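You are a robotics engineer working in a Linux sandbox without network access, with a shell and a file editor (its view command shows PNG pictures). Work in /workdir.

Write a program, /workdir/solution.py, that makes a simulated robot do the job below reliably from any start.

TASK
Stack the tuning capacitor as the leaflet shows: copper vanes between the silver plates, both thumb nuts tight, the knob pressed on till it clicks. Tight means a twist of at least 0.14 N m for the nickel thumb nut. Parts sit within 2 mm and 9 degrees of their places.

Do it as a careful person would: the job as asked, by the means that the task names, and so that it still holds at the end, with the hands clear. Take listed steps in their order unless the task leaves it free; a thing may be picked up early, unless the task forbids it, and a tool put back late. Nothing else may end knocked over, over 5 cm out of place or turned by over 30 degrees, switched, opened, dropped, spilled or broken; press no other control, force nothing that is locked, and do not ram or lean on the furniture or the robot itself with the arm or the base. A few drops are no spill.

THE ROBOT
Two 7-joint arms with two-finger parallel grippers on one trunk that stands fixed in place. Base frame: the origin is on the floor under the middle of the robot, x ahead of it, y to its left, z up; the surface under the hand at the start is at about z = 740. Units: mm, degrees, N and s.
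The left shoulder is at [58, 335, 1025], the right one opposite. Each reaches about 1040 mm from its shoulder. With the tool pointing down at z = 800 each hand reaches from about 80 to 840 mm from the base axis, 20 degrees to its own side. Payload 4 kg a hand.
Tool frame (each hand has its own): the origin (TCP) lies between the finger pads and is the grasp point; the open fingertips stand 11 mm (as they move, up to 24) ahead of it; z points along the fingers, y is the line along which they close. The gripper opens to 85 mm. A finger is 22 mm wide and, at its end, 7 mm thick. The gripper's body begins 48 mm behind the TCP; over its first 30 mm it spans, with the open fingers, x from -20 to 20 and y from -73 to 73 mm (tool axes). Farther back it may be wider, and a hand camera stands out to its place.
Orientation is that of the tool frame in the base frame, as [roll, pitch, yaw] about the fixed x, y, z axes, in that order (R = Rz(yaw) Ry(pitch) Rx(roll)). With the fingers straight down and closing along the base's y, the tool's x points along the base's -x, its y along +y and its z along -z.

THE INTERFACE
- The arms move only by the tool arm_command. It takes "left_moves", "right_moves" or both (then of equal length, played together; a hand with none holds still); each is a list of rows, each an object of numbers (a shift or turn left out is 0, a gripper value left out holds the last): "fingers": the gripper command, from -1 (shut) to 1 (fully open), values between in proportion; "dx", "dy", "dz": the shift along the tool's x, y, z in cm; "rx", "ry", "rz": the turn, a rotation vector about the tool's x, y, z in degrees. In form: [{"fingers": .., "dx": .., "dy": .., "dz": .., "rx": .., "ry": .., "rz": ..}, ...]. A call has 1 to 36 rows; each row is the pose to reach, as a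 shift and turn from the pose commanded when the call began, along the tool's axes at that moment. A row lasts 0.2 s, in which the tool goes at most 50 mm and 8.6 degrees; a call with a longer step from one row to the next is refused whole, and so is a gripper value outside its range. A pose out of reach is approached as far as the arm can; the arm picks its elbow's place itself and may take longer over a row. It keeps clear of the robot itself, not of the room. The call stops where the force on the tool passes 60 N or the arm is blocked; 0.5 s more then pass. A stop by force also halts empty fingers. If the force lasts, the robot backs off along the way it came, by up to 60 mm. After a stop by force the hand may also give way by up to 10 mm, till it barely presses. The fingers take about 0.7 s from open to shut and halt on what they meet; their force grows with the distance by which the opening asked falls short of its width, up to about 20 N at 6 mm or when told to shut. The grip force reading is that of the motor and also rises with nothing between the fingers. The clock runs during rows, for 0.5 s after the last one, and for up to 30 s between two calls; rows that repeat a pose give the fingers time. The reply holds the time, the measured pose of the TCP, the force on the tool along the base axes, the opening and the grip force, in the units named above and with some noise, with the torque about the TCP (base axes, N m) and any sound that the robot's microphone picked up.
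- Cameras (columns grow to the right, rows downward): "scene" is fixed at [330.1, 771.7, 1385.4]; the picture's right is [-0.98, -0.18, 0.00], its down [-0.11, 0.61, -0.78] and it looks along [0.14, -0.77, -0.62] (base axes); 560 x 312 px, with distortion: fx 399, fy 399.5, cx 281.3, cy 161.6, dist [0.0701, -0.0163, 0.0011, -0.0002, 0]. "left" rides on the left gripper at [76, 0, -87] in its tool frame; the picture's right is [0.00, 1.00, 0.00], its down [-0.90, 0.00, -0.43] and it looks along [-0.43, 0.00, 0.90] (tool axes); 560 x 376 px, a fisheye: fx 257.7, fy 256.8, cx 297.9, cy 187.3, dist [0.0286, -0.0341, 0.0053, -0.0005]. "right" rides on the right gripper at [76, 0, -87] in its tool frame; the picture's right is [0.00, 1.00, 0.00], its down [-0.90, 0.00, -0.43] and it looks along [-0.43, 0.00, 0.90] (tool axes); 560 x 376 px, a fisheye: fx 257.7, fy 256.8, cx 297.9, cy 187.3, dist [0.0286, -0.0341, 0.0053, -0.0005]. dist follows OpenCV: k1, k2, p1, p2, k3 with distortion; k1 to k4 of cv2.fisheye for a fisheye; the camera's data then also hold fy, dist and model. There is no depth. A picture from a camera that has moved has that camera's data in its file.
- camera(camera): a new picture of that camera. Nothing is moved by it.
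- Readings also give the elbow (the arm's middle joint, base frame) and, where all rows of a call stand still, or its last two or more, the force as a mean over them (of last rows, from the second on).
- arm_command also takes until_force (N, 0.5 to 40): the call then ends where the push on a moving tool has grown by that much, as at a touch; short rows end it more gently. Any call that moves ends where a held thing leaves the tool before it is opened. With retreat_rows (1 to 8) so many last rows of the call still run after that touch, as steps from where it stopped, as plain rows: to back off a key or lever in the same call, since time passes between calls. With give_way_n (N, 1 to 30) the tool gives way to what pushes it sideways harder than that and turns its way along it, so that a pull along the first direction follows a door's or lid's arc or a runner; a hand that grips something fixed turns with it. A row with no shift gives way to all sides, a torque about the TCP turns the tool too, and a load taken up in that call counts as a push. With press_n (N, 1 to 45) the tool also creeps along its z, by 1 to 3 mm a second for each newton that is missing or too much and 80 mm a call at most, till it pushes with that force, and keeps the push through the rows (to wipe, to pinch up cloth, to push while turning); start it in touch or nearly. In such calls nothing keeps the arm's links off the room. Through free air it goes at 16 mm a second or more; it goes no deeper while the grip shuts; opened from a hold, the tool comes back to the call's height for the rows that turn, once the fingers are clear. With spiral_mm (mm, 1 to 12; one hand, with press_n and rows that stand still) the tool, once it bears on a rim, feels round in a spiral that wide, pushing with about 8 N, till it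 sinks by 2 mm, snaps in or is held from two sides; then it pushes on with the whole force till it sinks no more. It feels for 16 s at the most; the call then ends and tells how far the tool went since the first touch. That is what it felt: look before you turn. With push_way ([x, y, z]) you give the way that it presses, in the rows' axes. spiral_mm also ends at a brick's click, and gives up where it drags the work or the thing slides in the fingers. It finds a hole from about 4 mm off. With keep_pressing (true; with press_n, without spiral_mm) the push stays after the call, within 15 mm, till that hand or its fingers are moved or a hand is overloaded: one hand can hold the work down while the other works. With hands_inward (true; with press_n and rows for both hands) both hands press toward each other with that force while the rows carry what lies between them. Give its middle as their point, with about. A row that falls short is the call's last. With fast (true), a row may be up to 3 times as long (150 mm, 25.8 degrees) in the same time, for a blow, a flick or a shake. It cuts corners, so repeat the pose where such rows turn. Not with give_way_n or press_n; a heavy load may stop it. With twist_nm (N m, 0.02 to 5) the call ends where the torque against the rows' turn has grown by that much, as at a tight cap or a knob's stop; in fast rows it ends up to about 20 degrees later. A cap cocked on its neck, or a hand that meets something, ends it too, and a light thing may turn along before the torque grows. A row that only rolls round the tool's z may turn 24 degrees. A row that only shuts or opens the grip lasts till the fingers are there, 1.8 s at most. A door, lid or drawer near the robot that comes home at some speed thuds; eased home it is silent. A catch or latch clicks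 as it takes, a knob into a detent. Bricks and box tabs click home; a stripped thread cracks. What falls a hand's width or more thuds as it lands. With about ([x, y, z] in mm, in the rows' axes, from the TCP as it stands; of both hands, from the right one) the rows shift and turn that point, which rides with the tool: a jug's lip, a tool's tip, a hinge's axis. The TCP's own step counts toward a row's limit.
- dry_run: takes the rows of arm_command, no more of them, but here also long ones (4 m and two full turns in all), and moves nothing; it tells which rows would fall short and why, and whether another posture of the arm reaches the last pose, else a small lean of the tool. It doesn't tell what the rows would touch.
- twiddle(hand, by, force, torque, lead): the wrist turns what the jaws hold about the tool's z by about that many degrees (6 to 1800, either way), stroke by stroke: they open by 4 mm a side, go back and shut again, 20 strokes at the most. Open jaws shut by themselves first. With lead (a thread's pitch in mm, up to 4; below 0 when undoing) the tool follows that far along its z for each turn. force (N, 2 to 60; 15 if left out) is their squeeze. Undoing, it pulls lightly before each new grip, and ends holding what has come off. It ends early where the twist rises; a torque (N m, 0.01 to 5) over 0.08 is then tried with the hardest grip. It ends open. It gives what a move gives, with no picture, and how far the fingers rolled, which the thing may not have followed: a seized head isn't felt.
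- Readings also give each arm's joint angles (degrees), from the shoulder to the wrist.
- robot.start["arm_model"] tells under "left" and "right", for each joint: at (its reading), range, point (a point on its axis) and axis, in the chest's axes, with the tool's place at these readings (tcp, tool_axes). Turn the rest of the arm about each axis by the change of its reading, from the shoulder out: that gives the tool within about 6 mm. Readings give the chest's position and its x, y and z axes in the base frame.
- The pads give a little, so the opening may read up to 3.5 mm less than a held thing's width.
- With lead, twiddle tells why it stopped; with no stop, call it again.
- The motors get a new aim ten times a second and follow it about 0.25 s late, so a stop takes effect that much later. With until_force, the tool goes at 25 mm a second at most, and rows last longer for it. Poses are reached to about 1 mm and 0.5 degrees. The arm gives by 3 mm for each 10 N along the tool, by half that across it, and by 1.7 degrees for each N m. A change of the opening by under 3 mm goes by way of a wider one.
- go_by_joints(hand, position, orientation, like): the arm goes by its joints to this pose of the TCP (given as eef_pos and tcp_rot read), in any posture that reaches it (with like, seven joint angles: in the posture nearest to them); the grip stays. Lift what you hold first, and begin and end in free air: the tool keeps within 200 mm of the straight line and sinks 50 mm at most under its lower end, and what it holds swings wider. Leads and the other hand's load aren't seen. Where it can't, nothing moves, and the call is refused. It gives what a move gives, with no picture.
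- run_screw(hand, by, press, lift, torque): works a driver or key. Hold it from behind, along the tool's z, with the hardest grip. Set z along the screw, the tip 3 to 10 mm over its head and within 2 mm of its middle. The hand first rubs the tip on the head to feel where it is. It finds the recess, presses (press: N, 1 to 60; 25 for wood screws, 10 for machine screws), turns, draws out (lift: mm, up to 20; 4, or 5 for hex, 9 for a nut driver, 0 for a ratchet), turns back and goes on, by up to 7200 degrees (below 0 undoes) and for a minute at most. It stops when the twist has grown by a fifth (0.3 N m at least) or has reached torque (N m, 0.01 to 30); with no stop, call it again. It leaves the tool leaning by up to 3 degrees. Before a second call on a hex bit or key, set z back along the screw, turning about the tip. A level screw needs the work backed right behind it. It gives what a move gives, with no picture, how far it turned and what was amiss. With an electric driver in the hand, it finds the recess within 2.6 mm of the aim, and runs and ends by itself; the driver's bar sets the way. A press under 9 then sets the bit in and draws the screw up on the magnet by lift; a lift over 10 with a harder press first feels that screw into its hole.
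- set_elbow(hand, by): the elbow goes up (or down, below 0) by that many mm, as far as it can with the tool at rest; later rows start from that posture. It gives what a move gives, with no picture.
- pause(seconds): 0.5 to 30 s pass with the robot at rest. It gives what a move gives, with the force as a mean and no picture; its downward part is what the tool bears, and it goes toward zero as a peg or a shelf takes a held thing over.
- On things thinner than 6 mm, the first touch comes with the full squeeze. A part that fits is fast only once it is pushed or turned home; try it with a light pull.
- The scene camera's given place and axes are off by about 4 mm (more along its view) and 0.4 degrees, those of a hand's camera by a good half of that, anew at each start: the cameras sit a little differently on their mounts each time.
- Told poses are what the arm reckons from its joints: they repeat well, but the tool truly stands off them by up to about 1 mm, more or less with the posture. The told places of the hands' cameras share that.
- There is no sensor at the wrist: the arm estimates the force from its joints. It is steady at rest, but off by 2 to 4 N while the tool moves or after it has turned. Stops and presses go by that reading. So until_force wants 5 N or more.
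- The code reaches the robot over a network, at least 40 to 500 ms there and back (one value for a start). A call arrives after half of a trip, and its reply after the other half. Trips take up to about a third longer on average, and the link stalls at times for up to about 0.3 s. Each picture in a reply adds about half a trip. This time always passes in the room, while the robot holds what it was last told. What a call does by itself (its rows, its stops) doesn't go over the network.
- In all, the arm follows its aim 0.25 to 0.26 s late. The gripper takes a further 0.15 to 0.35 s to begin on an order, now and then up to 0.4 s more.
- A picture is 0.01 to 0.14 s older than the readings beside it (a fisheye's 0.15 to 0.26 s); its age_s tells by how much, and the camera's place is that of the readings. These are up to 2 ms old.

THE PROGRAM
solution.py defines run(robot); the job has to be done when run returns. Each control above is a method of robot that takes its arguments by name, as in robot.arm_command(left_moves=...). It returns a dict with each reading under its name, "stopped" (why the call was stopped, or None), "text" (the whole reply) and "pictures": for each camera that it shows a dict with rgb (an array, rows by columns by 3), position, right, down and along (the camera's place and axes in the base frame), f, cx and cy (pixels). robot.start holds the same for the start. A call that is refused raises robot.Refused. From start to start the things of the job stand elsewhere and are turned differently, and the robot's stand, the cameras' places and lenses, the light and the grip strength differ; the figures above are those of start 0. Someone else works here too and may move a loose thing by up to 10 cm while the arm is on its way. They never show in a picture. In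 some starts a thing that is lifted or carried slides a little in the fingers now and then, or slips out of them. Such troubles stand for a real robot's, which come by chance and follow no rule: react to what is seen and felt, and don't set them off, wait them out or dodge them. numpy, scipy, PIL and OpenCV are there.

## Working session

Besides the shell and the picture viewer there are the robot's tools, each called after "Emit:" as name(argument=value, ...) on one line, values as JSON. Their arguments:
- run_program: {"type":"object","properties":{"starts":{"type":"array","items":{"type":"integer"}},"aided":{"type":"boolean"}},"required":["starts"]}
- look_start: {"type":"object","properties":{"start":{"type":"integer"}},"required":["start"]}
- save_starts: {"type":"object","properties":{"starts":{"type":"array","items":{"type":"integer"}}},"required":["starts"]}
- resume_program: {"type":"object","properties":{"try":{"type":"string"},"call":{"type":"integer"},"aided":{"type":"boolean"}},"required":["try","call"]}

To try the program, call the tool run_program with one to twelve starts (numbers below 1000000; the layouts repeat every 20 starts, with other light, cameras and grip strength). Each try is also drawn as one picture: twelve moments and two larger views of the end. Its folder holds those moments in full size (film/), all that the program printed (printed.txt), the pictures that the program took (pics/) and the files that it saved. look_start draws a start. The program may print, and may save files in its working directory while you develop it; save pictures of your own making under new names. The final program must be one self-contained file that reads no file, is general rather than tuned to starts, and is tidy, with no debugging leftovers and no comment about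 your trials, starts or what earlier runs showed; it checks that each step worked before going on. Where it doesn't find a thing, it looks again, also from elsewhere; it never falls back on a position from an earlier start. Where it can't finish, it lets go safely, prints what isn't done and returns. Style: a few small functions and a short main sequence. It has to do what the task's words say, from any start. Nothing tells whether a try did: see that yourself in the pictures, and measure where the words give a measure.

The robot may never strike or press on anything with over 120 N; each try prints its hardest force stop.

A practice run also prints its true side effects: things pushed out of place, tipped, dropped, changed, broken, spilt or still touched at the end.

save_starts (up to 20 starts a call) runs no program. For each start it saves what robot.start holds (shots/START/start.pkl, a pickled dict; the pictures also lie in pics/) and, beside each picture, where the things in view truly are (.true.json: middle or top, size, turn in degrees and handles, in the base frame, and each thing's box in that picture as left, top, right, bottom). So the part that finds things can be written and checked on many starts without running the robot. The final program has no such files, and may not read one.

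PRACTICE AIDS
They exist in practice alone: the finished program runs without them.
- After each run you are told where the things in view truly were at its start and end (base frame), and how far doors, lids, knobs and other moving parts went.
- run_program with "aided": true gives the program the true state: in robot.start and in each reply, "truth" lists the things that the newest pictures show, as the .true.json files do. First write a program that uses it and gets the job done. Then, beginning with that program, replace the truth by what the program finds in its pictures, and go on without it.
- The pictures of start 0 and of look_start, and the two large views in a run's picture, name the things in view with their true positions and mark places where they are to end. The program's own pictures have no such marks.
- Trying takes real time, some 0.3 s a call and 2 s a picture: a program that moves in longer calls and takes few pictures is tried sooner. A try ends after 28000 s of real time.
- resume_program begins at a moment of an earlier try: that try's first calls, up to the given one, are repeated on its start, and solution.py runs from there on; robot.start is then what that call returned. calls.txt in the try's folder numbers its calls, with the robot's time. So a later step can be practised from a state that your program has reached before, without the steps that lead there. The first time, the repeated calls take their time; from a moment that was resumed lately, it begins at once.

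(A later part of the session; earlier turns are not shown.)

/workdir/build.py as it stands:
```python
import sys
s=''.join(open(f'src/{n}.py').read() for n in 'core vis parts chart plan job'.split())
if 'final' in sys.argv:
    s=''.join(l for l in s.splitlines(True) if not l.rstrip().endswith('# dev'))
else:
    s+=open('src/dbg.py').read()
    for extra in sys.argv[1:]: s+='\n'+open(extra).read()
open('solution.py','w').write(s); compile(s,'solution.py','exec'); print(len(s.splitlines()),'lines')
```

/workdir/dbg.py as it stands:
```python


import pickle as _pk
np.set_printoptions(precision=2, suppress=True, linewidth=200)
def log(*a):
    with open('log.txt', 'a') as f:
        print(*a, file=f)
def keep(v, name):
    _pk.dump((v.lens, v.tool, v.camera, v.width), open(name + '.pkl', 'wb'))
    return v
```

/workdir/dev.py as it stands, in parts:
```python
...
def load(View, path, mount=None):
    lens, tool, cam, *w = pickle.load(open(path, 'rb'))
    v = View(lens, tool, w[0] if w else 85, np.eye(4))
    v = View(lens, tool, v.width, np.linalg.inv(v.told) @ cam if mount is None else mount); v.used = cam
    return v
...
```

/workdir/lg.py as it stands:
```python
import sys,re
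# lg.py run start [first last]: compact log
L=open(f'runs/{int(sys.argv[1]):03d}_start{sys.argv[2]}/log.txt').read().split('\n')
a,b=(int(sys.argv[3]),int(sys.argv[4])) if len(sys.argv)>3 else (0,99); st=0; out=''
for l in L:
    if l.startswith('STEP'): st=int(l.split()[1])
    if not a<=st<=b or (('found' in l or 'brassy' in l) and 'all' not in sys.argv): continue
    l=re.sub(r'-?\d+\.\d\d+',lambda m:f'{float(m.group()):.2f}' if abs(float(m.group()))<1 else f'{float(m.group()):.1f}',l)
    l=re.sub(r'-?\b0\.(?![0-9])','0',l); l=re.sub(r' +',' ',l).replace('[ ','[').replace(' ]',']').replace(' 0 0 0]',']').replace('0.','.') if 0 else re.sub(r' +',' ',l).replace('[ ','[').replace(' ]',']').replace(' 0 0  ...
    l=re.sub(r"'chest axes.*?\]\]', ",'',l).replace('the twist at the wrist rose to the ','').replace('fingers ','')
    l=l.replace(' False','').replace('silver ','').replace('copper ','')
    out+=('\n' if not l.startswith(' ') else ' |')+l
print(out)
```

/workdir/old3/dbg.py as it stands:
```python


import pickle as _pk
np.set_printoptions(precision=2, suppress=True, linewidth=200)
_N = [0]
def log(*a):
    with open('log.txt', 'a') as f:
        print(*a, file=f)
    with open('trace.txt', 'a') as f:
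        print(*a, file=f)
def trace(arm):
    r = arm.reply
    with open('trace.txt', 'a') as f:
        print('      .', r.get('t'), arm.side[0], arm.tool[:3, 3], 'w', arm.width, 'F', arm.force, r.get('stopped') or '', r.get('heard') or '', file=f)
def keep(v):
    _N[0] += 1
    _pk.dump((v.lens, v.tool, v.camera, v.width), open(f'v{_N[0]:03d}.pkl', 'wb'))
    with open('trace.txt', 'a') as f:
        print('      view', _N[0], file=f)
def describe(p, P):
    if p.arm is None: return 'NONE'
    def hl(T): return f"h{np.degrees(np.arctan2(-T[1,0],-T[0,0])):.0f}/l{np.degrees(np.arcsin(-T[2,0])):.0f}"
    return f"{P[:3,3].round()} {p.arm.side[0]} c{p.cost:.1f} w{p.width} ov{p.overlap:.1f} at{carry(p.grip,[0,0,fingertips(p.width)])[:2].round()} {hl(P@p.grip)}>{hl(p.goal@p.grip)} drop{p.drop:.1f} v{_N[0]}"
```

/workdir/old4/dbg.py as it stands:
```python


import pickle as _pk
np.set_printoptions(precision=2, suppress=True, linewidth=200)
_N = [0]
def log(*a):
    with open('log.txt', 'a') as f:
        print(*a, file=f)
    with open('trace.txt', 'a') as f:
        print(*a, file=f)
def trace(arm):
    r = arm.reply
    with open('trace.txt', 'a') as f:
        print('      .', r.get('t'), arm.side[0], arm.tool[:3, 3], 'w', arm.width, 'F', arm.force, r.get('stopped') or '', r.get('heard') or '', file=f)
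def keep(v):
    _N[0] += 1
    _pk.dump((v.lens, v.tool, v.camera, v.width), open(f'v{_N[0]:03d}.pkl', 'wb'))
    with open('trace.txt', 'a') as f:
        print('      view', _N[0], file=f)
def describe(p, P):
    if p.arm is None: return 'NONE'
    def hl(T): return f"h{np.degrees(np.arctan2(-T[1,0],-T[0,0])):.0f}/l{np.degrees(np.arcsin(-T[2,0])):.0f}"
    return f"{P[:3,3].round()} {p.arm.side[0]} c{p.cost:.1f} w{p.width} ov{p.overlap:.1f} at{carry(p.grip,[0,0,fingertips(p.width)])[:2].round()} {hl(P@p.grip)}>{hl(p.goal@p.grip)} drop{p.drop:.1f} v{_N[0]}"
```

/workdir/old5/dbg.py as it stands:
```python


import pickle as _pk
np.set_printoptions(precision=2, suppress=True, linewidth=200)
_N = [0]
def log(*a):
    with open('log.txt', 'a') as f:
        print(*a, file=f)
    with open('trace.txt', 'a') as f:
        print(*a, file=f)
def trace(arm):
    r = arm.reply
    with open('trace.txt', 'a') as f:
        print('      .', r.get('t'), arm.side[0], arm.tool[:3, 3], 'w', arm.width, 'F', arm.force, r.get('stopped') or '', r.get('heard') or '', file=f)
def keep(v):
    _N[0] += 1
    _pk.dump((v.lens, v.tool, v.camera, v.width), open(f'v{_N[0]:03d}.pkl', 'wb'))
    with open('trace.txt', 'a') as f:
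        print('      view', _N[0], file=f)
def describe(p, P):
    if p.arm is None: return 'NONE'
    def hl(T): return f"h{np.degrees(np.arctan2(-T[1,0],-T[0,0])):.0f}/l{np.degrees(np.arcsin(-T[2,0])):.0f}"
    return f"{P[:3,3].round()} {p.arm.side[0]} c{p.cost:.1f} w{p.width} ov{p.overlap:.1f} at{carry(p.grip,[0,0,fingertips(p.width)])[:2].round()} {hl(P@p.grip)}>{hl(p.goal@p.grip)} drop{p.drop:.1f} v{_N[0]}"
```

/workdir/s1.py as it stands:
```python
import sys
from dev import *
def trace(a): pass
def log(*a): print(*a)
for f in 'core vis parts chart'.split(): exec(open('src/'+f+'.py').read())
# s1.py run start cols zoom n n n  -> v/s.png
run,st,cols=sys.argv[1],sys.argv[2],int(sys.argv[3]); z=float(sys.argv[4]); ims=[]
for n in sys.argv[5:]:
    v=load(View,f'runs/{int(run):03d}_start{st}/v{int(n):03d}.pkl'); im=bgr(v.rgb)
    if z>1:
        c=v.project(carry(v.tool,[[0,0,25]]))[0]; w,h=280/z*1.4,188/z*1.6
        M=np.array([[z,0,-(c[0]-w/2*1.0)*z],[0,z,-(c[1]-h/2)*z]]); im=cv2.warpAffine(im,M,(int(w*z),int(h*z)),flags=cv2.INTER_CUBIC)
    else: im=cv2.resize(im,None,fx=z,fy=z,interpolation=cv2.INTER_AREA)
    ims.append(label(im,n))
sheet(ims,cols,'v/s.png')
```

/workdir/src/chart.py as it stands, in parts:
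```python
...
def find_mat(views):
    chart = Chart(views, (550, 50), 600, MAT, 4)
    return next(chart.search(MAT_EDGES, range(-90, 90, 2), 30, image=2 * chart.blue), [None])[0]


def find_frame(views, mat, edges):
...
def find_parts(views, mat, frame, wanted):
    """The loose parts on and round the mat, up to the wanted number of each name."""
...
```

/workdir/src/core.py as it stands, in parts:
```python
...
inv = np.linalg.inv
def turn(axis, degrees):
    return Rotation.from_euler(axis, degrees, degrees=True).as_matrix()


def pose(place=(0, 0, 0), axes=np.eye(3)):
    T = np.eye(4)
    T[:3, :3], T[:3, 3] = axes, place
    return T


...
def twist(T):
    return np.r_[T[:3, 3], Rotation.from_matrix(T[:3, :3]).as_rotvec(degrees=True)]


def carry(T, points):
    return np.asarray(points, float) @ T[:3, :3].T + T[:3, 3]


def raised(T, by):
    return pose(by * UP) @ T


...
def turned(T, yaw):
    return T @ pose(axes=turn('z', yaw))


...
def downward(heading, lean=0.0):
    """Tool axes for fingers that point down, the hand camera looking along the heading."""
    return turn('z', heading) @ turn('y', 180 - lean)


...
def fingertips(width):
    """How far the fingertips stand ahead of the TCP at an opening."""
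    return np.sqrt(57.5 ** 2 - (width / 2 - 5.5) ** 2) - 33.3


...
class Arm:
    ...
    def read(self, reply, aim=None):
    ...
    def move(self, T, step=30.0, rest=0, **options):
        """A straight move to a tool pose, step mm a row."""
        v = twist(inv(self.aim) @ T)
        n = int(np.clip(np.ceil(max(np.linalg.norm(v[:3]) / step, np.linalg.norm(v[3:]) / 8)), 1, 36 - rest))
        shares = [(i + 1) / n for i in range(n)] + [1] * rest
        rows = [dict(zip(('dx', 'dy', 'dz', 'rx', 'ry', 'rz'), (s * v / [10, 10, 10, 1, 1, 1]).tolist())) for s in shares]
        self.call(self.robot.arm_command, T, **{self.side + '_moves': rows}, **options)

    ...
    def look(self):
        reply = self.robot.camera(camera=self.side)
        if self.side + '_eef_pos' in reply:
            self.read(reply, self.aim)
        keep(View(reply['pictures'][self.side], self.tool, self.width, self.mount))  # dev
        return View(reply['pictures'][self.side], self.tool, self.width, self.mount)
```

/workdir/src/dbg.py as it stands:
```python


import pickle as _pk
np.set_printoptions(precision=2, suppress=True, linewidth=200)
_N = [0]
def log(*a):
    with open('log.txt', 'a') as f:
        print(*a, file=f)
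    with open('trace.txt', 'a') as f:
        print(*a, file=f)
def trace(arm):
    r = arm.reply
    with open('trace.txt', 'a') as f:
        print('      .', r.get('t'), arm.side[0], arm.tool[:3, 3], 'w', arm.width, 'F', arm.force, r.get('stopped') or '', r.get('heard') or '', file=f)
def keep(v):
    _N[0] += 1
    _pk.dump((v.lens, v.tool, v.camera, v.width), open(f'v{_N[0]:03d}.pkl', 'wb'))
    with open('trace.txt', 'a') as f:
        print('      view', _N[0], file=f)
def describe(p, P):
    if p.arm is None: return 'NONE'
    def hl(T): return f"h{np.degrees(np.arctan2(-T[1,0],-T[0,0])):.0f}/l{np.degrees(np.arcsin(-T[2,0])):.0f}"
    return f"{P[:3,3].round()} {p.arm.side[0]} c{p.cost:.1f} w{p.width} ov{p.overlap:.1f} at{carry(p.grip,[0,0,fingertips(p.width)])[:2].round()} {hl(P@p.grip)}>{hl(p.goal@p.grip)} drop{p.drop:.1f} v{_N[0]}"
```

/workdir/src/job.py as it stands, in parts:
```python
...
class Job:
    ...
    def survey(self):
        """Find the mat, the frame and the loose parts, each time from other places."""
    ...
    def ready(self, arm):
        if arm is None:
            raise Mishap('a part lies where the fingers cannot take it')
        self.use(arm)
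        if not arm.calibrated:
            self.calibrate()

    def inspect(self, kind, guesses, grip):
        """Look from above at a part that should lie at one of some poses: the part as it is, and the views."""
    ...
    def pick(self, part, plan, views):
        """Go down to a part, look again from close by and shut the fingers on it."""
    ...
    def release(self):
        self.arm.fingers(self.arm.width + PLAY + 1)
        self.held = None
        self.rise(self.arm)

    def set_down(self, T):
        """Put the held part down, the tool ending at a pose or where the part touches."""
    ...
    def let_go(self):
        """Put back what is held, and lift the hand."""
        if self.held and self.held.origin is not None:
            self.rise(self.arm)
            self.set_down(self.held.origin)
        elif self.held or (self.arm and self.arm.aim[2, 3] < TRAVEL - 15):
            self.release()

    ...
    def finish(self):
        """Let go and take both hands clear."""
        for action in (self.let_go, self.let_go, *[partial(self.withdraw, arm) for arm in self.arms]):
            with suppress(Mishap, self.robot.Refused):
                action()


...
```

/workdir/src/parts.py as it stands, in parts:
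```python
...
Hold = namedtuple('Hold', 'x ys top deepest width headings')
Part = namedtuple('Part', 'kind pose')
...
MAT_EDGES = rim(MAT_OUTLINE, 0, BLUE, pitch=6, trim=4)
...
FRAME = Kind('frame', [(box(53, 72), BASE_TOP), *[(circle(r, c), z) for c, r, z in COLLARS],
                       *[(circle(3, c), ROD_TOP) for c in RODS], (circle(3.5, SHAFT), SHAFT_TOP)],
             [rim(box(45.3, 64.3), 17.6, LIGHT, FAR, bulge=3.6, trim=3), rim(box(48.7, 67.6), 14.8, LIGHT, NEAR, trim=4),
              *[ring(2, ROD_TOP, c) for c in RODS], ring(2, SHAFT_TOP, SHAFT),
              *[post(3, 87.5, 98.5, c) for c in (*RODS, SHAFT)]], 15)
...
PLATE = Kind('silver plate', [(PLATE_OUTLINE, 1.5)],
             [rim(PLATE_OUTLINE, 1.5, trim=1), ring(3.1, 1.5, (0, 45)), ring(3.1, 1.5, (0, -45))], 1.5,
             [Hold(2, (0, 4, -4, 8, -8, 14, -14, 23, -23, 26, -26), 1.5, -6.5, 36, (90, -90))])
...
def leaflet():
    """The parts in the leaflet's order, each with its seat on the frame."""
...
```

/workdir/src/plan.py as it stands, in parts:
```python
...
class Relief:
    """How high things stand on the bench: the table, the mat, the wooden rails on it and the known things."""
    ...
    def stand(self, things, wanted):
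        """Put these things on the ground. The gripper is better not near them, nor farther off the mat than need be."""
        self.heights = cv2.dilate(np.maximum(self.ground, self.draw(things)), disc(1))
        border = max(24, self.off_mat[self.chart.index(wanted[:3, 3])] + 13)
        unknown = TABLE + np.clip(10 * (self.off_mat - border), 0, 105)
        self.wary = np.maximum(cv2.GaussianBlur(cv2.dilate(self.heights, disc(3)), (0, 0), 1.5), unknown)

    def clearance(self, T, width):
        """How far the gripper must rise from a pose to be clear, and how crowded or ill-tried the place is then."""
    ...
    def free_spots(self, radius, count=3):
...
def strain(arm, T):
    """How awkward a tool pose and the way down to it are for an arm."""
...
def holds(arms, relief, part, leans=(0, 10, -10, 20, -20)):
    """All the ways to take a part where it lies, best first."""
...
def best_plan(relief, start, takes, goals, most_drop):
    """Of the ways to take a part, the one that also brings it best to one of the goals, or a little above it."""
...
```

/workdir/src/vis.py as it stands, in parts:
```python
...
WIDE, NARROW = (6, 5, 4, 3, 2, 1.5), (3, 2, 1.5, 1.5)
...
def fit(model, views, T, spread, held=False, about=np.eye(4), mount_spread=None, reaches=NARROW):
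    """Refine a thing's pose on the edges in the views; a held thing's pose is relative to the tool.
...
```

```bash
cd /workdir && ls runs | tail -30; ls runs/030*; cat x_drop.py x_lying.py; python lg.py 030 10 | head -80
```

```text
023_start48
024_start45
024_start48
024_start53
024_start58
025_start45
025_start48
025_start53
025_start58
026_start45
026_start48
026_start53
026_start58
027_start60
027_start61
027_start63
027_start66
027_start70
027_start71
027_start73
027_start75
027_start76
027_start78
028_start2
028_start3
029_start10
029_start6
029_start9
030_start10
030_start13
runs/030_start10:
calls.txt
film
film.png
log.txt
pics
printed.txt
solution.py
trace.txt
v001.pkl
v002.pkl
v003.pkl
v004.pkl
v005.pkl
v006.pkl
v007.pkl
v008.pkl
v009.pkl
v010.pkl
v011.pkl
v012.pkl
v013.pkl
v014.pkl
v015.pkl
v016.pkl
v017.pkl
v018.pkl
v019.pkl
v020.pkl
v021.pkl
v022.pkl
v023.pkl
v024.pkl
v025.pkl
v026.pkl
v027.pkl
v028.pkl
v029.pkl
v030.pkl
v031.pkl
v032.pkl
v033.pkl
v034.pkl
v035.pkl
v036.pkl
v037.pkl
v038.pkl
v039.pkl
v040.pkl
v041.pkl
v042.pkl
v043.pkl
v044.pkl
v045.pkl
v046.pkl
v047.pkl
v048.pkl
v049.pkl
v050.pkl
v051.pkl
v052.pkl
v053.pkl
v054.pkl
v055.pkl
v056.pkl
v057.pkl
v058.pkl
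v059.pkl
v060.pkl
v061.pkl
v062.pkl
v063.pkl
v064.pkl
v065.pkl
v066.pkl
v067.pkl
v068.pkl
v069.pkl
v070.pkl
v071.pkl
v072.pkl
v073.pkl
v074.pkl
v075.pkl
v076.pkl
v077.pkl
v078.pkl
v079.pkl
v080.pkl
v081.pkl
v082.pkl
v083.pkl
v084.pkl
v085.pkl
v086.pkl
v087.pkl
v088.pkl
v089.pkl
v090.pkl
v091.pkl
v092.pkl
v093.pkl
v094.pkl
v095.pkl
v096.pkl
v097.pkl
v098.pkl
v099.pkl
v100.pkl
v101.pkl
v102.pkl
v103.pkl
v104.pkl
v105.pkl
v106.pkl
v107.pkl
v108.pkl
v109.pkl
v110.pkl
v111.pkl
v112.pkl
v113.pkl
v114.pkl
v115.pkl
v116.pkl
v117.pkl
v118.pkl
v119.pkl
v120.pkl
v121.pkl
v122.pkl
v123.pkl
v124.pkl
v125.pkl
v126.pkl
v127.pkl
v128.pkl
v129.pkl
v130.pkl
v131.pkl
v132.pkl
v133.pkl
v134.pkl
v135.pkl
v136.pkl
v137.pkl
v138.pkl
v139.pkl
v140.pkl
v141.pkl
v142.pkl
v143.pkl
v144.pkl
v145.pkl
v146.pkl
v147.pkl
v148.pkl
v149.pkl
v150.pkl
v151.pkl
v152.pkl
v153.pkl
v154.pkl
v155.pkl
v156.pkl
v157.pkl
v158.pkl
v159.pkl
v160.pkl
v161.pkl
v162.pkl

runs/030_start13:
calls.txt
film
film.png
log.txt
pics
printed.txt
solution.py
trace.txt
v001.pkl
v002.pkl
v003.pkl
v004.pkl
v005.pkl
v006.pkl
v007.pkl
v008.pkl
v009.pkl
v010.pkl
v011.pkl
v012.pkl
v013.pkl
v014.pkl
v015.pkl
v016.pkl
v017.pkl
v018.pkl
v019.pkl
v020.pkl
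v021.pkl
v022.pkl
v023.pkl
v024.pkl
v025.pkl
v026.pkl
v027.pkl
v028.pkl
v029.pkl
v030.pkl
v031.pkl
v032.pkl
v033.pkl
v034.pkl
v035.pkl
v036.pkl
v037.pkl
v038.pkl
v039.pkl
v040.pkl
v041.pkl
v042.pkl
v043.pkl
v044.pkl
v045.pkl
v046.pkl
v047.pkl
v048.pkl
v049.pkl
v050.pkl
v051.pkl
v052.pkl
v053.pkl
v054.pkl
v055.pkl
v056.pkl
v057.pkl
v058.pkl
v059.pkl
v060.pkl
v061.pkl
v062.pkl
v063.pkl
v064.pkl
v065.pkl
v066.pkl
v067.pkl
v068.pkl
v069.pkl
v070.pkl
v071.pkl
v072.pkl
v073.pkl
v074.pkl
v075.pkl
v076.pkl
v077.pkl
v078.pkl
v079.pkl
v080.pkl
v081.pkl
v082.pkl
v083.pkl
v084.pkl
v085.pkl
v086.pkl
v087.pkl
v088.pkl
v089.pkl
v090.pkl
v091.pkl
v092.pkl
v093.pkl
v094.pkl
v095.pkl
v096.pkl
v097.pkl
v098.pkl
v099.pkl
v100.pkl
v101.pkl
v102.pkl
v103.pkl
v104.pkl
v105.pkl
v106.pkl
v107.pkl
v108.pkl
v109.pkl
v110.pkl
v111.pkl
v112.pkl
v113.pkl
v114.pkl
v115.pkl
v116.pkl
v117.pkl
v118.pkl
v119.pkl
v120.pkl
v121.pkl
v122.pkl
v123.pkl
v124.pkl
v125.pkl
v126.pkl
v127.pkl
_go, _dropped = Job.go_above, set()
def _go_above(self, T):
    """Dev: let go of the part once on the way, to practise the recovery."""
    step = len(self.stack)
    if self.held and step in DROPS and step not in _dropped and np.linalg.norm(T[:2, 3] - self.frame[:2, 3]) < 80:
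        _dropped.add(step)
        rng = np.random.default_rng(int(self.robot.start['right_eef_pos'][0] * 10) + step + int(self.robot.start['pictures']['left']['f'] * 100))
        self.rise(self.arm)
        A = self.arm.aim.copy()
        A[:2, 3] += rng.uniform(0.1, 0.6) * (T[:2, 3] - A[:2, 3])
        self.arm.move(A @ nudge(np.r_[0, 0, 0, 0, rng.uniform(-15, 15), rng.uniform(-30, 30)]))
        log('DROP', step, self.held.kind.name, self.arm.tool[:3, 3])
        self.arm.fingers(self.arm.width + 12)
        self.arm.fingers(0)
    _go(self, T)
Job.go_above = _go_above
DROPS = (0, 2, 3, 4, 5, 8, 11, 12, 15, 16, 18)
def run(robot):
    """Dev: only the awkward spacers, stacked straight on the collars."""
    job = Job(robot)
    job.survey()
    odd = [p for p in job.parts if p.kind is LYING]
    job.todo = [Part(SPACER, pose([*RODS[i % 2], 31.8 + 10 * (i // 2)])) for i in range(8)]
    global find_parts
    plain = find_parts
    def find_parts(views, mat, frame, wanted):
        parts = plain(views, mat, frame, Counter(step.kind for step in list(leaflet())[:0]) + wanted + Counter({PLATE: 4, VANE: 3, TOP: 1, KNOB: 1, NUT: 2}))
        return parts
    real = Job.place
    def place(self, kind, seat, attempt):
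        lying = [p for p in self.parts if p.kind is LYING]
        if lying:
            keepers = [p for p in self.parts if p.kind is SPACER]
            for p in keepers:
                self.parts[[q is p for q in self.parts].index(True)] = Part(Kind('other', SPACER.solids, [SPACER.edges], 10), p.pose)
        return real(self, kind, seat, attempt)
    Job.place = place
    for _ in odd:
        if not job.do_next():
            break
    job.finish()
    print('lying', len(odd), 'done', len(job.stack))

frame [555.6 35.0 749.5 0 0 -0.03] 0.85
calibrate left [555.6 35.1 751. 0 0 0.06] 0.84 [0.75 -0.7 -2.8 -0.03 -0.13 -0.13] | ways [0.95, 0.89] | ways [0.95, 0.77] | ways [0.87, 0.8] | ways [0.93, 0.8] | ways [0.81, 0.29, 0.44] | ways [0.86, 0.46, 0.6] | ways [0.9, 0.42, 0.52]
topple vane [586. -170. 751.] l c2.8 w19 ov5.9 at[5. 2.] h20/l30>h45/l-75 drop0.0 v12 | ways [0.99, 0.64] | inspect vane 0 [0.68 0.36 0 0 0 0.06] 0.99 | near [-0.21 0.15 0.45 0 0 0.05] 0.96 | held [0.12 0.49 0.01 0 0 -0.07] 0.95 width 18.8 28.5
frame [556.0 35.1 751.7 0 0 0.24] 0.8 | ways [0.92, 0.88] | ways [0.96, 0.8] | ways [0.91, 0.81] | ways [0.53, 0.98] | ways [0.8, 0.22, 0.48] | ways [0.85, 0.51, 0.57] | ways [0.79, 0.46, 0.59]
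STEP 0 vane 1 168.3 | ways [0.49, 1.0] | inspect vane 75 [-0.16 -0.08 0 0 0 -0.14] 1.0 | plan [447. 50. 751.] l c8.1 w60 ov2.1 at[10. 8.] h171/l-10>h130/l-10 drop0.0 v23 | near [0.07 0.12 0.67] 0.8
MISHAP the did not take the vane
frame [556.4 35.1 751.5 0 0 0.28] 0.83 | ways [0.9, 0.85] | ways [0.91, 0.78] | ways [0.93, 0.78] | ways [0.47, 0.97] | ways [0.79, 0.37, 0.47] | ways [0.88, 0.49, 0.54] | ways [0.81, 0.49, 0.58]
STEP 0 vane 2 224.2
calibrate right [556.0 34.9 751. 0 0 0.1] 0.84 [0.4 -1.6 2.4 -0.11 0.17 -0.03] | ways [0.47, 0.99] | inspect vane 75 [0.11 -0.24 0 0 0 0.24] 0.99 | plan [439. 54. 751.] r c5.0 w60 ov4.0 at[10. 8.] h-177/l0>h-170/l0 drop0.0 v37 | near [-0.22 0.21 0.61 0 0 0.15] 0.89
MISHAP the did not take the vane
frame [556.1 35.0 751.3 0 0 -0.23] 0.84 | ways [0.94, 0.88] | ways [0.95, 0.81] | ways [0.92, 0.76] | ways [0.41, 0.99] | ways [0.79, 0.28, 0.48] | ways [0.84, 0.49, 0.59] | ways [0.83, 0.5, 0.59]
STEP 0 vane 3 323.6 | ways [0.51, 0.93] | inspect vane 75 [-0.37 -0.12 0 0 0 0.09] 0.93 | plan [432. 57. 751.] r c5.0 w60 ov4.0 at[10. 8.] h-165/l0>h-170/l0 drop0.0 v46 | near [-0.04 0.18 0.26 0 0 0.12] 0.7
MISHAP the did not take the vane
frame [555.5 34.8 751.3 0 0 -0.38] 0.78 | ways [0.94, 0.8] | ways [0.91, 0.81] | ways [0.54, 0.96] | ways [0.97, 0.79] | ways [0.82, 0.33, 0.49] | ways [0.8, 0.5, 0.6] | ways [0.83, 0.5, 0.55]
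STEP 0 vane 4 393.0 | ways [0.43, 0.99] | inspect vane 75 [-0.05 -0.23 0 0 0 0.24] 0.99 | plan [424. 57. 751.] r c5.0 w60 ov4.0 at[10. 8.] h-155/l0>h-140/l0 drop0.0 v55 | near [-0.05 0.24 0.12 0 0 0.02] 0.94
MISHAP the did not take the vane
frame [556.1 34.8 751.2 0 0 0.07] 0.84 | ways [0.97, 0.88] | ways [0.89, 0.79] | ways [0.89, 0.8] | ways [0.5, 0.98] | ways [0.8, 0.28, 0.43] | ways [0.86, 0.49, 0.62] | ways [0.79, 0.47, 0.6]
STEP 0 vane 5 460.8 | ways [0.45, 0.95] | inspect vane 75 [-0.34 0.15 0 0 0 0.01] 0.95 | plan [417. 57. 751.] r c5.0 w60 ov4.0 at[10. 8.] h-145/l0>h-140/l0 drop0.0 v64 | near [-0.03 0.12 -0.13 0 0 0.65] 0.77
MISHAP the did not take the vane
frame [555.9 35.0 751.4 0 0 0.3] 0.76 | ways [0.93, 0.87] | ways [0.94, 0.76] | ways [0.93, 0.81] | ways [0.42, 0.97] | ways [0.81, 0.23, 0.5] | ways [0.85, 0.53, 0.59] | ways [0.84, 0.44, 0.56]
STEP 0 vane 6 528.1 | ways [0.47, 0.97] | inspect vane 75 [-0.06 0.21 0 0 0 0.22] 0.97 | plan [410. 56. 751.] r c5.0 w60 ov4.0 at[10. 8.] h-134/l0>h-140/l0 drop0.0 v73 | near [0.03 0.08 0.19 0 0 -0.06] 0.83
MISHAP the did not take the vane
frame [556.3 35.0 751.1 0 0 0.22] 0.83 | ways [0.88, 0.84] | ways [0.92, 0.8] | ways [0.92, 0.77] | ways [0.64, 0.98] | ways [0.79, 0.37, 0.46] | ways [0.86, 0.47, 0.53] | ways [0.83, 0.44, 0.58]
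STEP 0 vane 7 596.3 | ways [0.42, 0.9] | inspect vane 75 [-0.59 -0.37 0 0 0 0.85] 0.9 | plan [403. 53. 751.] r c4.6 w60 ov4.0 at[10. -8.] h-24/l0>h-70/l0 drop0.0 v82 | near [-0.09 0.17 -0.27 0 0 0.38] 0.85
MISHAP the did not take the vane
frame [556.0 34.9 751.4 0 0 -0.15] 0.83 | ways [0.93, 0.87] | ways [0.96, 0.78] | ways [0.93, 0.77] | ways [0.45, 0.95] | ways [0.78, 0.29, 0.48] | ways [0.87, 0.39, 0.57] | ways [0.83, 0.47, 0.59]
STEP 0 vane 0 674.9 | ways [0.49, 0.94] | inspect vane 75 [-0.72 -0.19 0 0 0 0.68] 0.94 | plan [411. 54. 751.] r c5.1 w60 ov4.0 at[10. -8.] h-33/l0>h-70/l0 drop0.0 v91 | near [0 0.16 0.03 0 0 -0.1] 0.85
MISHAP the did not take the vane
frame [555.6 34.9 750.9 0 0 -0.07] 0.77 | ways [0.94, 0.86] | ways [0.43, 0.96] | ways [0.91, 0.79] | ways [0.96, 0.79] | ways [0.81, 0.34, 0.52] | ways [0.81, 0.5, 0.56] | ways [0.84, 0.46, 0.56]
STEP 0 vane 1 754.5 | ways [0.45, 0.97] | inspect vane 75 [-0.25 -0.09 0 0 0 0.72] 0.97 | plan [418. 53. 751.] r c5.6 w60 ov4.0 at[10. -8.] h-42/l0>h-70/l0 drop0.0 v100 | near [0.05 0.16 -0.31 0 0 0.12] 0.88
MISHAP the did not take the vane
frame [556.0 35.0 751.0 0 0 0.12] 0.84 | ways [0.98, 0.88] | ways [0.94, 0.79] | ways [0.88, 0.8] | ways [0.47, 0.98] | ways [0.79, 0.29, 0.44] | ways [0.88, 0.48, 0.58] | ways [0.86, 0.47, 0.58]
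STEP 0 vane 2 832.6 | ways [0.59, 0.96] | inspect vane 75 [-0.29 0.34 0 0 0 -0.07] 0.96 | plan [426. 50. 751.] r c5.1 w60 ov4.0 at[10. -8.] h-54/l0>h-70/l0 drop0.0 v109 | near [-0.09 -0.02 0.11 0 0 -0.03] 0.66
MISHAP the did not take the vane
frame [556.5 34.8 753.0 0 0 0.16] 0.78 | ways [0.92, 0.89] | ways [0.95, 0.76] | ways [0.89, 0.8] | ways [0.58, 0.94] | ways [0.79, 0.24, 0.49] | ways [0.84, 0.53, 0.57] | ways [0.79, 0.49, 0.57]
STEP 0 vane 3 909.0 | ways [0.41, 1.0] | inspect vane 75 [-0.42 -0.43 0 0 0 0.94] 1.0 | plan [433. 47. 751.] r c5.1 w60 ov4.0 at[10. -8.] h-64/l0>h-70/l0 drop0.0 v118 | near [0.05 0.17 -0.16 0 0 0.02] 0.88
MISHAP the did not take the vane
frame [555.7 34.8 751.4 0 0 0.4] 0.79 | ways [0.88, 0.85] | ways [0.93, 0.77] | ways [0.91, 0.77] | ways [0.55, 0.98] | ways [0.8, 0.32, 0.48] | ways [0.87, 0.48, 0.53] | ways [0.88, 0.46, 0.58]
STEP 0 vane 4 984.9 | ways [0.45, 0.97] | inspect vane 75 [-0.6 -0.2 0 0 0 0.89] 0.97 | plan [439. 43. 751.] r c5.6 w60 ov4.0 at[10. -8.] h-72/l0>h-70/l0 drop0.0 v127 | near [0.11 -0.02 -0.12 0 0 -0.13] 0.87
MISHAP the did not take the vane
frame [556.3 35.0 751.6 0 0 -0.26] 0.85 | ways [0.94, 0.88] | ways [0.96, 0.77] | ways [0.94, 0.78] | ways [0.47, 0.97] | ways [0.76, 0.28, 0.5] | ways [0.85, 0.53, 0.6] | ways [0.83, 0.48, 0.6]
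STEP 0 vane 5 1057.9 | ways [0.54, 1.0] | inspect vane 75 [-0.48 -0.14 0 0 0 0.34] 1.0 | plan [444. 38. 751.] r c5.5 w60 ov4.0 at[10. -8.] h-82/l0>h-100/l0 drop0.0 v136 | near [-0.06 -0.09 -0.18 0 0 0.3] 0.83
MISHAP the did not take the vane
frame [555.6 35.1 750.8 0 0 0.01] 0.78 | ways [0.94, 0.84] | ways [0.91, 0.8] | ways [0.44, 0.93] | ways [0.96, 0.78] | ways [0.82, 0.3, 0.51] | ways [0.81, 0.5, 0.58] | ways [0.86, 0.42, 0.58]
STEP 0 vane 6 1131.1 | ways [0.39, 0.89] | inspect vane 75 [0.24 -0.65 0 0 0 0.08] 0.89 | plan [448. 31. 751.] r c5.0 w60 ov4.0 at[10. 8.] h168/l0>h160/l0 drop0.0 v145 | near [-0.21 0.12 0.7 0 0 0.09] 0.75
MISHAP the did not take the vane
frame [555.8 34.9 751.3 0 0 0.15] 0.84 | ways [0.98, 0.89] | ways [0.92, 0.8] | ways [0.9, 0.8] | ways [0.44, 0.99] | ways [0.81, 0.27, 0.45] | ways [0.84, 0.48, 0.63] | ways [0.85, 0.46, 0.58]
STEP 0 vane 7 1197.4 | ways [0.48, 1.0] | inspect vane 75 [-0.89 -0.6 0 0 0 0.21] 1.0 | plan [442. 37. 751.] r c6.0 w60 ov4.0 at[10. 8.] h178/l0>h-170/l0 drop0.0 v154 | near [0.36 -0.33 0.02 0 0 -0.51] 0.59
MISHAP the did not take the vane
frame [555.8 35.0 751.2 0 0 0.31] 0.77 | ways [0.92, 0.88] | ways [0.96, 0.76] | ways [0.9, 0.8] | ways [0.58, 0.96] | ways [0.79, 0.22, 0.48] | ways [0.85, 0.46, 0.62] | ways [0.79, 0.48, 0.55]
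```

```bash
cd /workdir && cat dev.py | head -60; cat t32.py | head -40; grep -n "" runs/030_start10/calls.txt | sed -n 55,100p | cut -c1-150
```

```text
import pickle, numpy as np, cv2
np.set_printoptions(precision=2, suppress=True, linewidth=200)
def load(View, path, mount=None):
    lens, tool, cam, *w = pickle.load(open(path, 'rb'))
    v = View(lens, tool, w[0] if w else 85, np.eye(4))
    v = View(lens, tool, v.width, np.linalg.inv(v.told) @ cam if mount is None else mount); v.used = cam
    return v
def bgr(im): return np.ascontiguousarray(np.clip(im, 0, 255).astype(np.uint8)[:, :, ::-1])
def sheet(ims, cols, name):
    h = max(i.shape[0] for i in ims); w = max(i.shape[1] for i in ims)
    ims = [cv2.copyMakeBorder(i, 0, h - i.shape[0] + 2, 0, w - i.shape[1] + 2, cv2.BORDER_CONSTANT) for i in ims]
    ims += [ims[0] * 0] * (-len(ims) % cols)
    cv2.imwrite(name, np.vstack([np.hstack(ims[i:i + cols]) for i in range(0, len(ims), cols)]))
def label(im, t):
    cv2.putText(im, str(t), (3, 13), 0, 0.45, (0, 0, 0), 3); cv2.putText(im, str(t), (3, 13), 0, 0.45, (0, 255, 255), 1); return im
def overlay(v, model, T, find_edges, carry, zoom=3, margin=12, reach=1.5, size=None, centre=None):
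    pts, n, found, c, ok = find_edges(v, model, T, reach)
    px = v.project(carry(T, pts))
    if len(px) == 0: px = v.project(carry(T, model[:, :3])); found = px; c = np.zeros(len(px))
    lo = np.floor(px.min(0) - margin); hi = px.max(0) + margin
    if size: lo = np.floor(((lo + hi) / 2 if centre is None else centre) - np.array(size) / 2); hi = lo + size
    M = np.array([[zoom, 0, -lo[0] * zoom], [0, zoom, -lo[1] * zoom]], float)
    im = cv2.warpAffine(bgr(v.rgb), M, tuple(((hi - lo) * zoom).astype(int)), flags=cv2.INTER_CUBIC)
    for p, f, k in zip(px, found, c):
        good = k > 7 and np.linalg.norm(p - f) < 0.9
        cv2.circle(im, tuple(np.round((p - lo) * zoom * 8).astype(int)), 8, (0, 255, 0) if good else (0, 0, 255), -1, cv2.LINE_AA, 3)
    return im
import sys,time
from dev import *
def trace(a): pass
LOG=[]
def log(*a): LOG.append(' '.join(map(str,a)))
for f in 'core vis parts chart'.split(): exec(open('src/'+f+'.py').read())
S={'a':('027_start75',40,'vane'),'b':('029_start10',26,'vane'),'c':('028_start2',41,'nut knob'),'d':('028_start3',46,'nut knob'),'e':('029_start6',27,'nut'),'f':('029_start9',51,'knob nut vane'),'g':('027_start71',148,'nut'),'h':('027_start71',172,'nut')}
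exec(open('scenes.py').read())
for key in sys.argv[1]:
    run,n,show=S[key]; t=time.time()
    mount=None; last=load(View,f'runs/{run}/v{n+1:03d}.pkl')
    V=[load(View,f'runs/{run}/v{i:03d}.pkl') for i in range(n,n+7)]
    mat=find_mat(V[:1]); V=V[1:]; F=find_frame(V,mat,FRAME.edges); mat=fit(MAT_EDGES,V,mat,[6,6,0,0,0,2],reaches=(10,8)+WIDE)[0]
    LOG.clear()
    want=Counter({k.name:c for k,c in ((VANE,3),(NUT,2),(KNOB,1),(TOP,1)) if any(s in k.name for s in show.split())})
    if 'more' in sys.argv: want=Counter({k:c+1 for k,c in want.items()})
    parts=find_parts(V,mat,F,want)
    print('==',run,[(p.kind.name,p.kind.family.index(p.kind),p.pose[:3,3].round().tolist(),round(yaw_of(p.pose))) for p in parts],round(time.time()-t))
    for a,b in zip(LOG[::2],LOG[1::2]):
        if float(b.split()[-1])>float(sys.argv[2]): print(' '.join(b.replace('False','').split()[1:]),a.split('ways')[1])
55:55 125.5 s arm_command
56:56 127.6 s arm_command
57:57 128.9 s arm_command
58:58 131.5 s arm_command
59:59 132.9 s arm_command
60:60 135.6 s arm_command
61:61 137.2 s arm_command
62:62 145.4 s go_by_joints
63:63 146.5 s arm_command
64:64 146.6 s camera
65:65 149.7 s go_by_joints
66:66 150.8 s arm_command
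67:67 150.9 s camera
68:68 153.5 s go_by_joints
69:69 154.7 s arm_command
70:70 154.7 s camera
71:71 156.9 s go_by_joints
72:72 158.0 s arm_command
73:73 158.1 s camera
74:74 160.4 s go_by_joints
75:75 161.5 s arm_command
76:76 161.6 s camera
77:77 163.8 s go_by_joints
78:78 165.0 s arm_command
79:79 165.1 s camera
80:80 167.1 s go_by_joints
81:81 168.3 s arm_command
82:82 168.3 s camera
83:83 175.8 s arm_command
84:84 178.0 s go_by_joints
85:85 179.2 s arm_command
86:86 179.2 s camera
87:87 180.2 s go_by_joints
88:88 181.4 s arm_command
89:89 186.4 s arm_command
90:90 187.5 s arm_command
91:91 187.6 s camera
92:92 188.8 s arm_command
93:93 190.8 s arm_command
94:94 192.6 s arm_command
95:95 194.3 s arm_command
96:96 195.5 s arm_command
97:97 197.0 s arm_command
98:98 198.2 s arm_command
99:99 200.3 s go_by_joints
100:100 201.5 s arm_command
```

```bash
cd /workdir && python s1.py 030 10 3 1 23 24 25 37 38 39 && echo ok
```

```text
ok
```

View /workdir/v/s.png

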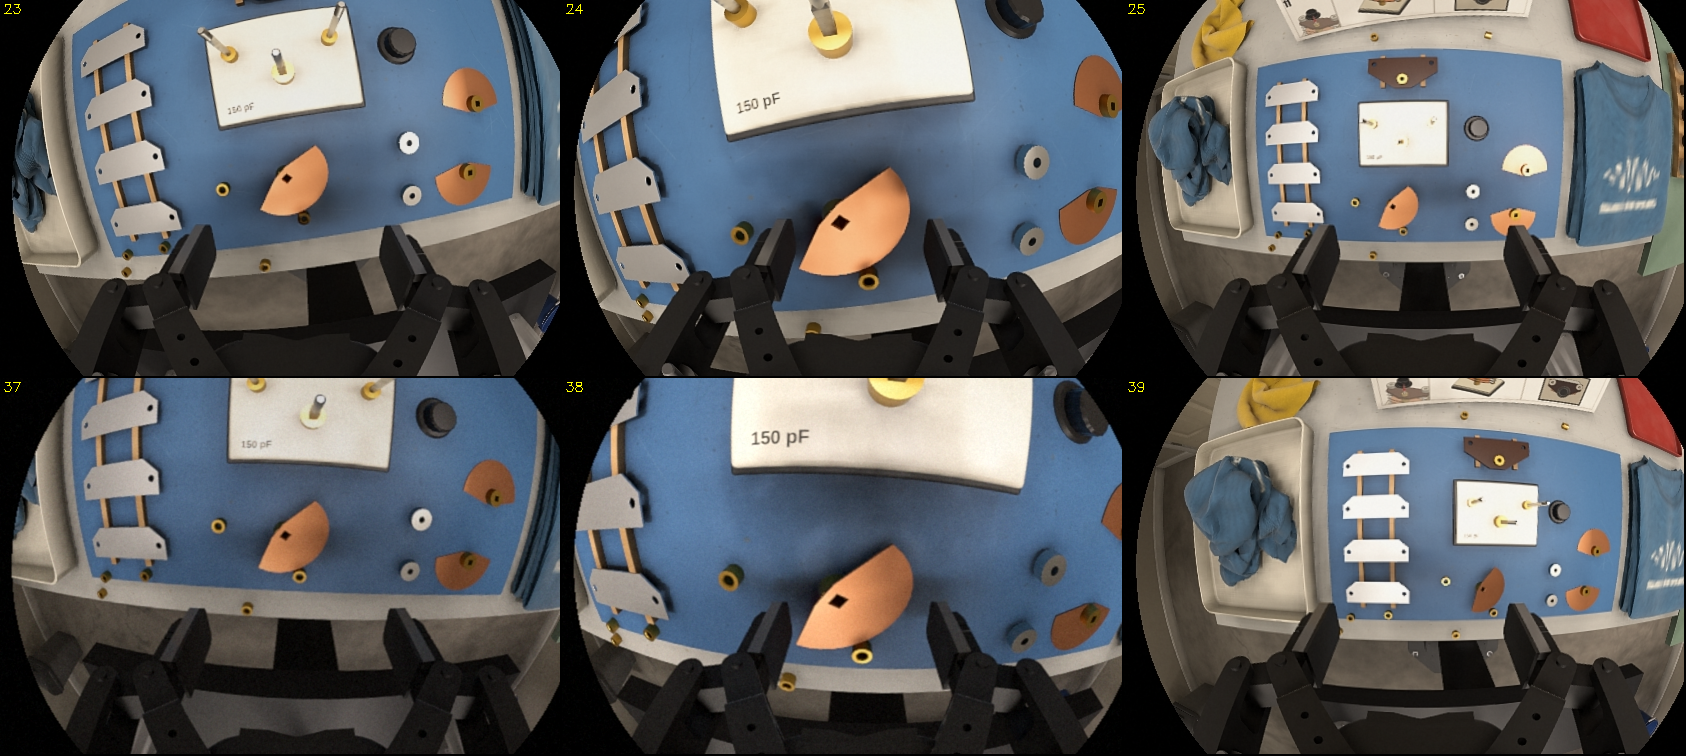

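```bash
cd /workdir && cat > off.py <<'EOF'
import sys,time,pickle,types
from dev import *
def trace(a): pass
LOG=[]
def log(*a): LOG.append(' '.join(map(str,a)))
_N=[0]
for f in 'core vis parts chart plan job'.split(): exec(open('src/'+f+'.py').read())
exec('def describe'+open('src/dbg.py').read().split('def describe')[1])
_r=types.SimpleNamespace(start=pickle.load(open('shots/0/start.pkl','rb')))
arms=[Arm(_r,'left'),Arm(_r,'right')]
def scene(run,n,stacked=0,cache={}):
    """survey that begins with view n"""
    V=[load(View,f'runs/{run}/v{i:03d}.pkl') for i in range(n,n+7)]
    todo=list(leaflet()); stack,todo=todo[:stacked],todo[stacked:]
    mat=find_mat(V[:1]); V=V[1:]; F=find_frame(V,mat,FRAME.edges); mat=fit(MAT_EDGES,V,mat,[6,6,0,0,0,2],reaches=(10,8)+WIDE)[0]
    parts=find_parts(V,mat,F,Counter(s.kind.name for s in todo))
    things=[Part(FRAME,F),*[Part(k,F@s) for k,s in stack],*parts]
    return Relief(V,mat,things,[P for k,P in parts if k is PLATE],[]),things,F
EOF
cat > t40.py <<'EOF'
exec(open('off.py').read())
for run,n in (('030_start10',16),('030_start13',16)):
    R,things,F=scene(run,n)
    part=next(p for p in things if p.kind.tip==75); R.stand([t for t in things if t is not part],part.pose)
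    print(run,twist(part.pose))
    for h in part.kind.holds:
        for aside in (0,8):
            g=pose([h.x,h.ys[0],h.deepest+5.5],turn('z',h.headings[0]))@pose([aside,0,0],downward(0,30))@pose([0,0,-fingertips(h.width)])
            print([strain(a,part.pose@g) for a in arms],R.clearance(part.pose@g,h.width))
    print([describe(p._replace(goal=part.pose),part.pose) for p in holds(arms,R,part,[30])[:3]])
    print([s[:2,3].round().tolist() for s in R.free_spots(0.7*part.kind.radius+10,8)], part.kind.radius)
print(part.kind.outline.round(1))
EOF
grep -n "view 1[0-9]$\|view 2[0-3]$\|^frame" runs/030_start13/trace.txt | head -20; python t40.py
```

```text
26:frame [ 380.87   81.08  750.53   -0.     -0.   -177.63] 0.74
35:      view 10
38:      view 11
40:      view 12
72:      view 13
79:      view 14
84:      view 15
99:      view 16
102:      view 17
105:      view 18
108:      view 19
111:      view 20
114:      view 21
117:      view 22
118:frame [ 381.44   79.3   751.31   -0.     -0.   -177.74] 0.77
150:      view 23
169:frame [ 381.48   78.94  751.37   -0.     -0.   -177.61] 0.81
220:frame [ 381.46   78.85  751.29   -0.     -0.   -177.59] 0.79
271:frame [ 381.45   78.84  751.     -0.     -0.   -177.6 ] 0.79
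322:frame [ 381.49   79.02  751.28   -0.     -0.   -177.68] 0.75
030_start10 [ 447.2    50.07  751.     -0.     -0.   -139.14]
[np.float64(0.30002519472592687), np.float64(0.3003731477464553)] (np.float64(56.27456616859172), np.float64(0.0))
[np.float64(0.3000251586273511), np.float64(0.30037435638903887)] (np.float64(44.02456616859172), np.float64(0.0))
[np.float64(0.3032087314465133), np.float64(0.3002280260678856)] (np.float64(3.399975585937568), np.float64(0.0))
[np.float64(0.30340084663458766), np.float64(0.3002271754396109)] (np.float64(7.7999755859375455), np.float64(0.0))
[]
[[620.0, -166.0], [635.0, -131.0], [642.0, -94.0], [591.0, -190.0], [647.0, -193.0], [586.0, -150.0], [650.0, 134.0]] 42.48579285101169
030_start13 [ 484.15   15.95  750.56   -6.21   -4.11 -113.31]
[np.float64(0.34353179610524154), inf] (np.float64(3.1267614704934203), np.float64(0.5045181920622528))
[np.float64(0.3435288529407594), inf] (np.float64(2.5664769608132474), np.float64(0.17888543819998318))
[inf, np.float64(0.3452873517827393)] (np.float64(3.1348915859499584), np.float64(0.039143409298932175))
[inf, np.float64(0.3453129345179024)] (np.float64(2.5531894148153924), np.float64(0.0))
[]
[[521.0, -117.0], [535.0, -82.0], [491.0, -140.0], [548.0, -144.0], [541.0, 179.0], [486.0, -102.0]] 42.48579285101169
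[[  1.7  42.1]
 [  1.2  42.1]
 [-10.3   3.1]
 [-10.6   1.6]
 [-10.8   0. ]
 [-10.6  -1.6]
 [-10.3  -3.1]
 [  1.2 -42.1]
 [  1.7 -42.1]
 [  6.9 -41.7]
 [ 12.1 -40.7]
 [ 17.1 -38.9]
 [ 21.8 -36.5]
 [ 26.2 -33.4]
 [ 30.1 -29.8]
 [ 33.6 -25.6]
 [ 36.5 -21. ]
 [ 38.9 -16.1]
 [ 40.6 -10.9]
 [ 41.6  -5.5]
 [ 41.9  -0. ]
 [ 41.6   5.5]
 [ 40.6  10.9]
 [ 38.9  16.1]
 [ 36.5  21. ]
 [ 33.6  25.6]
 [ 30.1  29.8]
 [ 26.2  33.4]
 [ 21.8  36.5]
 [ 17.1  38.9]
 [ 12.1  40.7]
 [  6.9  41.7]]
```

```bash
cd /workdir && cat > x_vh.py <<'EOF'
def vhold(th, s, lat, m, lean):
    d, l = turn('z', th)[:2, 0], turn('z', th)[:2, 1]
    mid = np.array([1.5, 0]) + 42.1 * d * (0.958, 1) - 26.3 * d + lat * l
    if lean: mid = mid + 9.5 * s * l
    return Hold(mid[0], (m * mid[1],), 9, 0.6, 52.5, (m * (th + 90 * s),))
def run(robot):
    job = Job(robot)
    job.survey()
    part = next(p for p in job.parts if p.kind.tip == 75)
    kind = part.kind
    job.parts = [o for o in job.parts if o is not part]
    job.relief.stand(job.things(), part.pose)
    def plain(part, lean):
        return [p for p in holds(job.arms, job.relief, part, [lean])
                if min(np.linalg.norm(carry(p.grip, [0, 0, fingertips(52.5)])[:2] - (h.x, h.ys[0])) for h in kind.holds) < 0.5 and p.overlap > 8.3 - 11 * abs(np.sin(np.radians(lean)))]
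    for th, s, lat, lean in VARIANTS:
        try:
            for step in range(3):
                kind.holds = [vhold(th, s, lat, m, lean)._replace(top=19 if lean else 9) for m in (1, -1)]
                ok = lambda P: [p for p in plain(Part(kind, P), lean) if p.overlap > (12.8 if lean else 8)]
                plans = ok(part.pose)
                if plans: break
                spots = [turned(spot, yaw) for spot in job.relief.free_spots(45, 4) for yaw in range(0, 360, 30)]
                spots = [Q for Q in spots if ok(Q)]
                kind.holds = [vhold(30, s2, 8, m, 0) for m in (1, -1) for s2 in (1, -1)]
                plan = best_plan(job.relief, part.pose, holds(job.arms, job.relief, part, [0, 10, -10]), spots, 1)
                log('detour', len(spots), describe(plan, part.pose))
                job.ready(plan.arm)
                part, views = job.inspect(kind, [part.pose], plan.grip)
                job.pick(part, plan, views)
                job.set_down(plan.goal @ plan.grip)
                part, views = job.inspect(kind, [plan.goal], plan.grip)
            plan = plans[0]._replace(goal=part.pose)
            log('VARIANT', th, s, lat, lean, describe(plan, part.pose))
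            job.ready(plan.arm)
            part, views = job.inspect(kind, [part.pose], plan.grip)
            job.pick(part, plan, views)
            arm = job.arm; T = arm.aim; w = arm.width; H0 = job.held.pose
            arm.move(raised(T, 40), step=5)
            H, share = fit(kind.edges, [arm.look()], H0, [3, 3, 3, 6, 6, 6], held=True, reaches=WIDE)
            print(th, s, lat, lean, 'w', w, arm.width, 'slide', twist(inv(part.pose) @ T @ H0).round(1), 'lift', twist(inv(H0) @ H).round(1), round(share, 2))
            arm.move(T, step=4)
            job.release()
            part, views = job.inspect(kind, [T @ H0], plan.grip)
        except Mishap as e:
            print(th, s, lat, lean, 'MISHAP', e, job.arm.width)
            job.let_go(); job.survey()
            part = next(p for p in job.parts if p.kind.tip == 75)
            job.parts = [o for o in job.parts if o is not part]
            job.relief.stand(job.things(), part.pose)
    job.finish()
VARIANTS = [(30, 1, 5, 30), (40, 1, 6, 30), (15, 1, 6, 30), (15, -1, 8, 30), (30, 1, 5, 30), (40, 1, 8, 30), (30, 1, 8, 0)]
EOF
python build.py x_vh.py
```

```text
1371 lines
```

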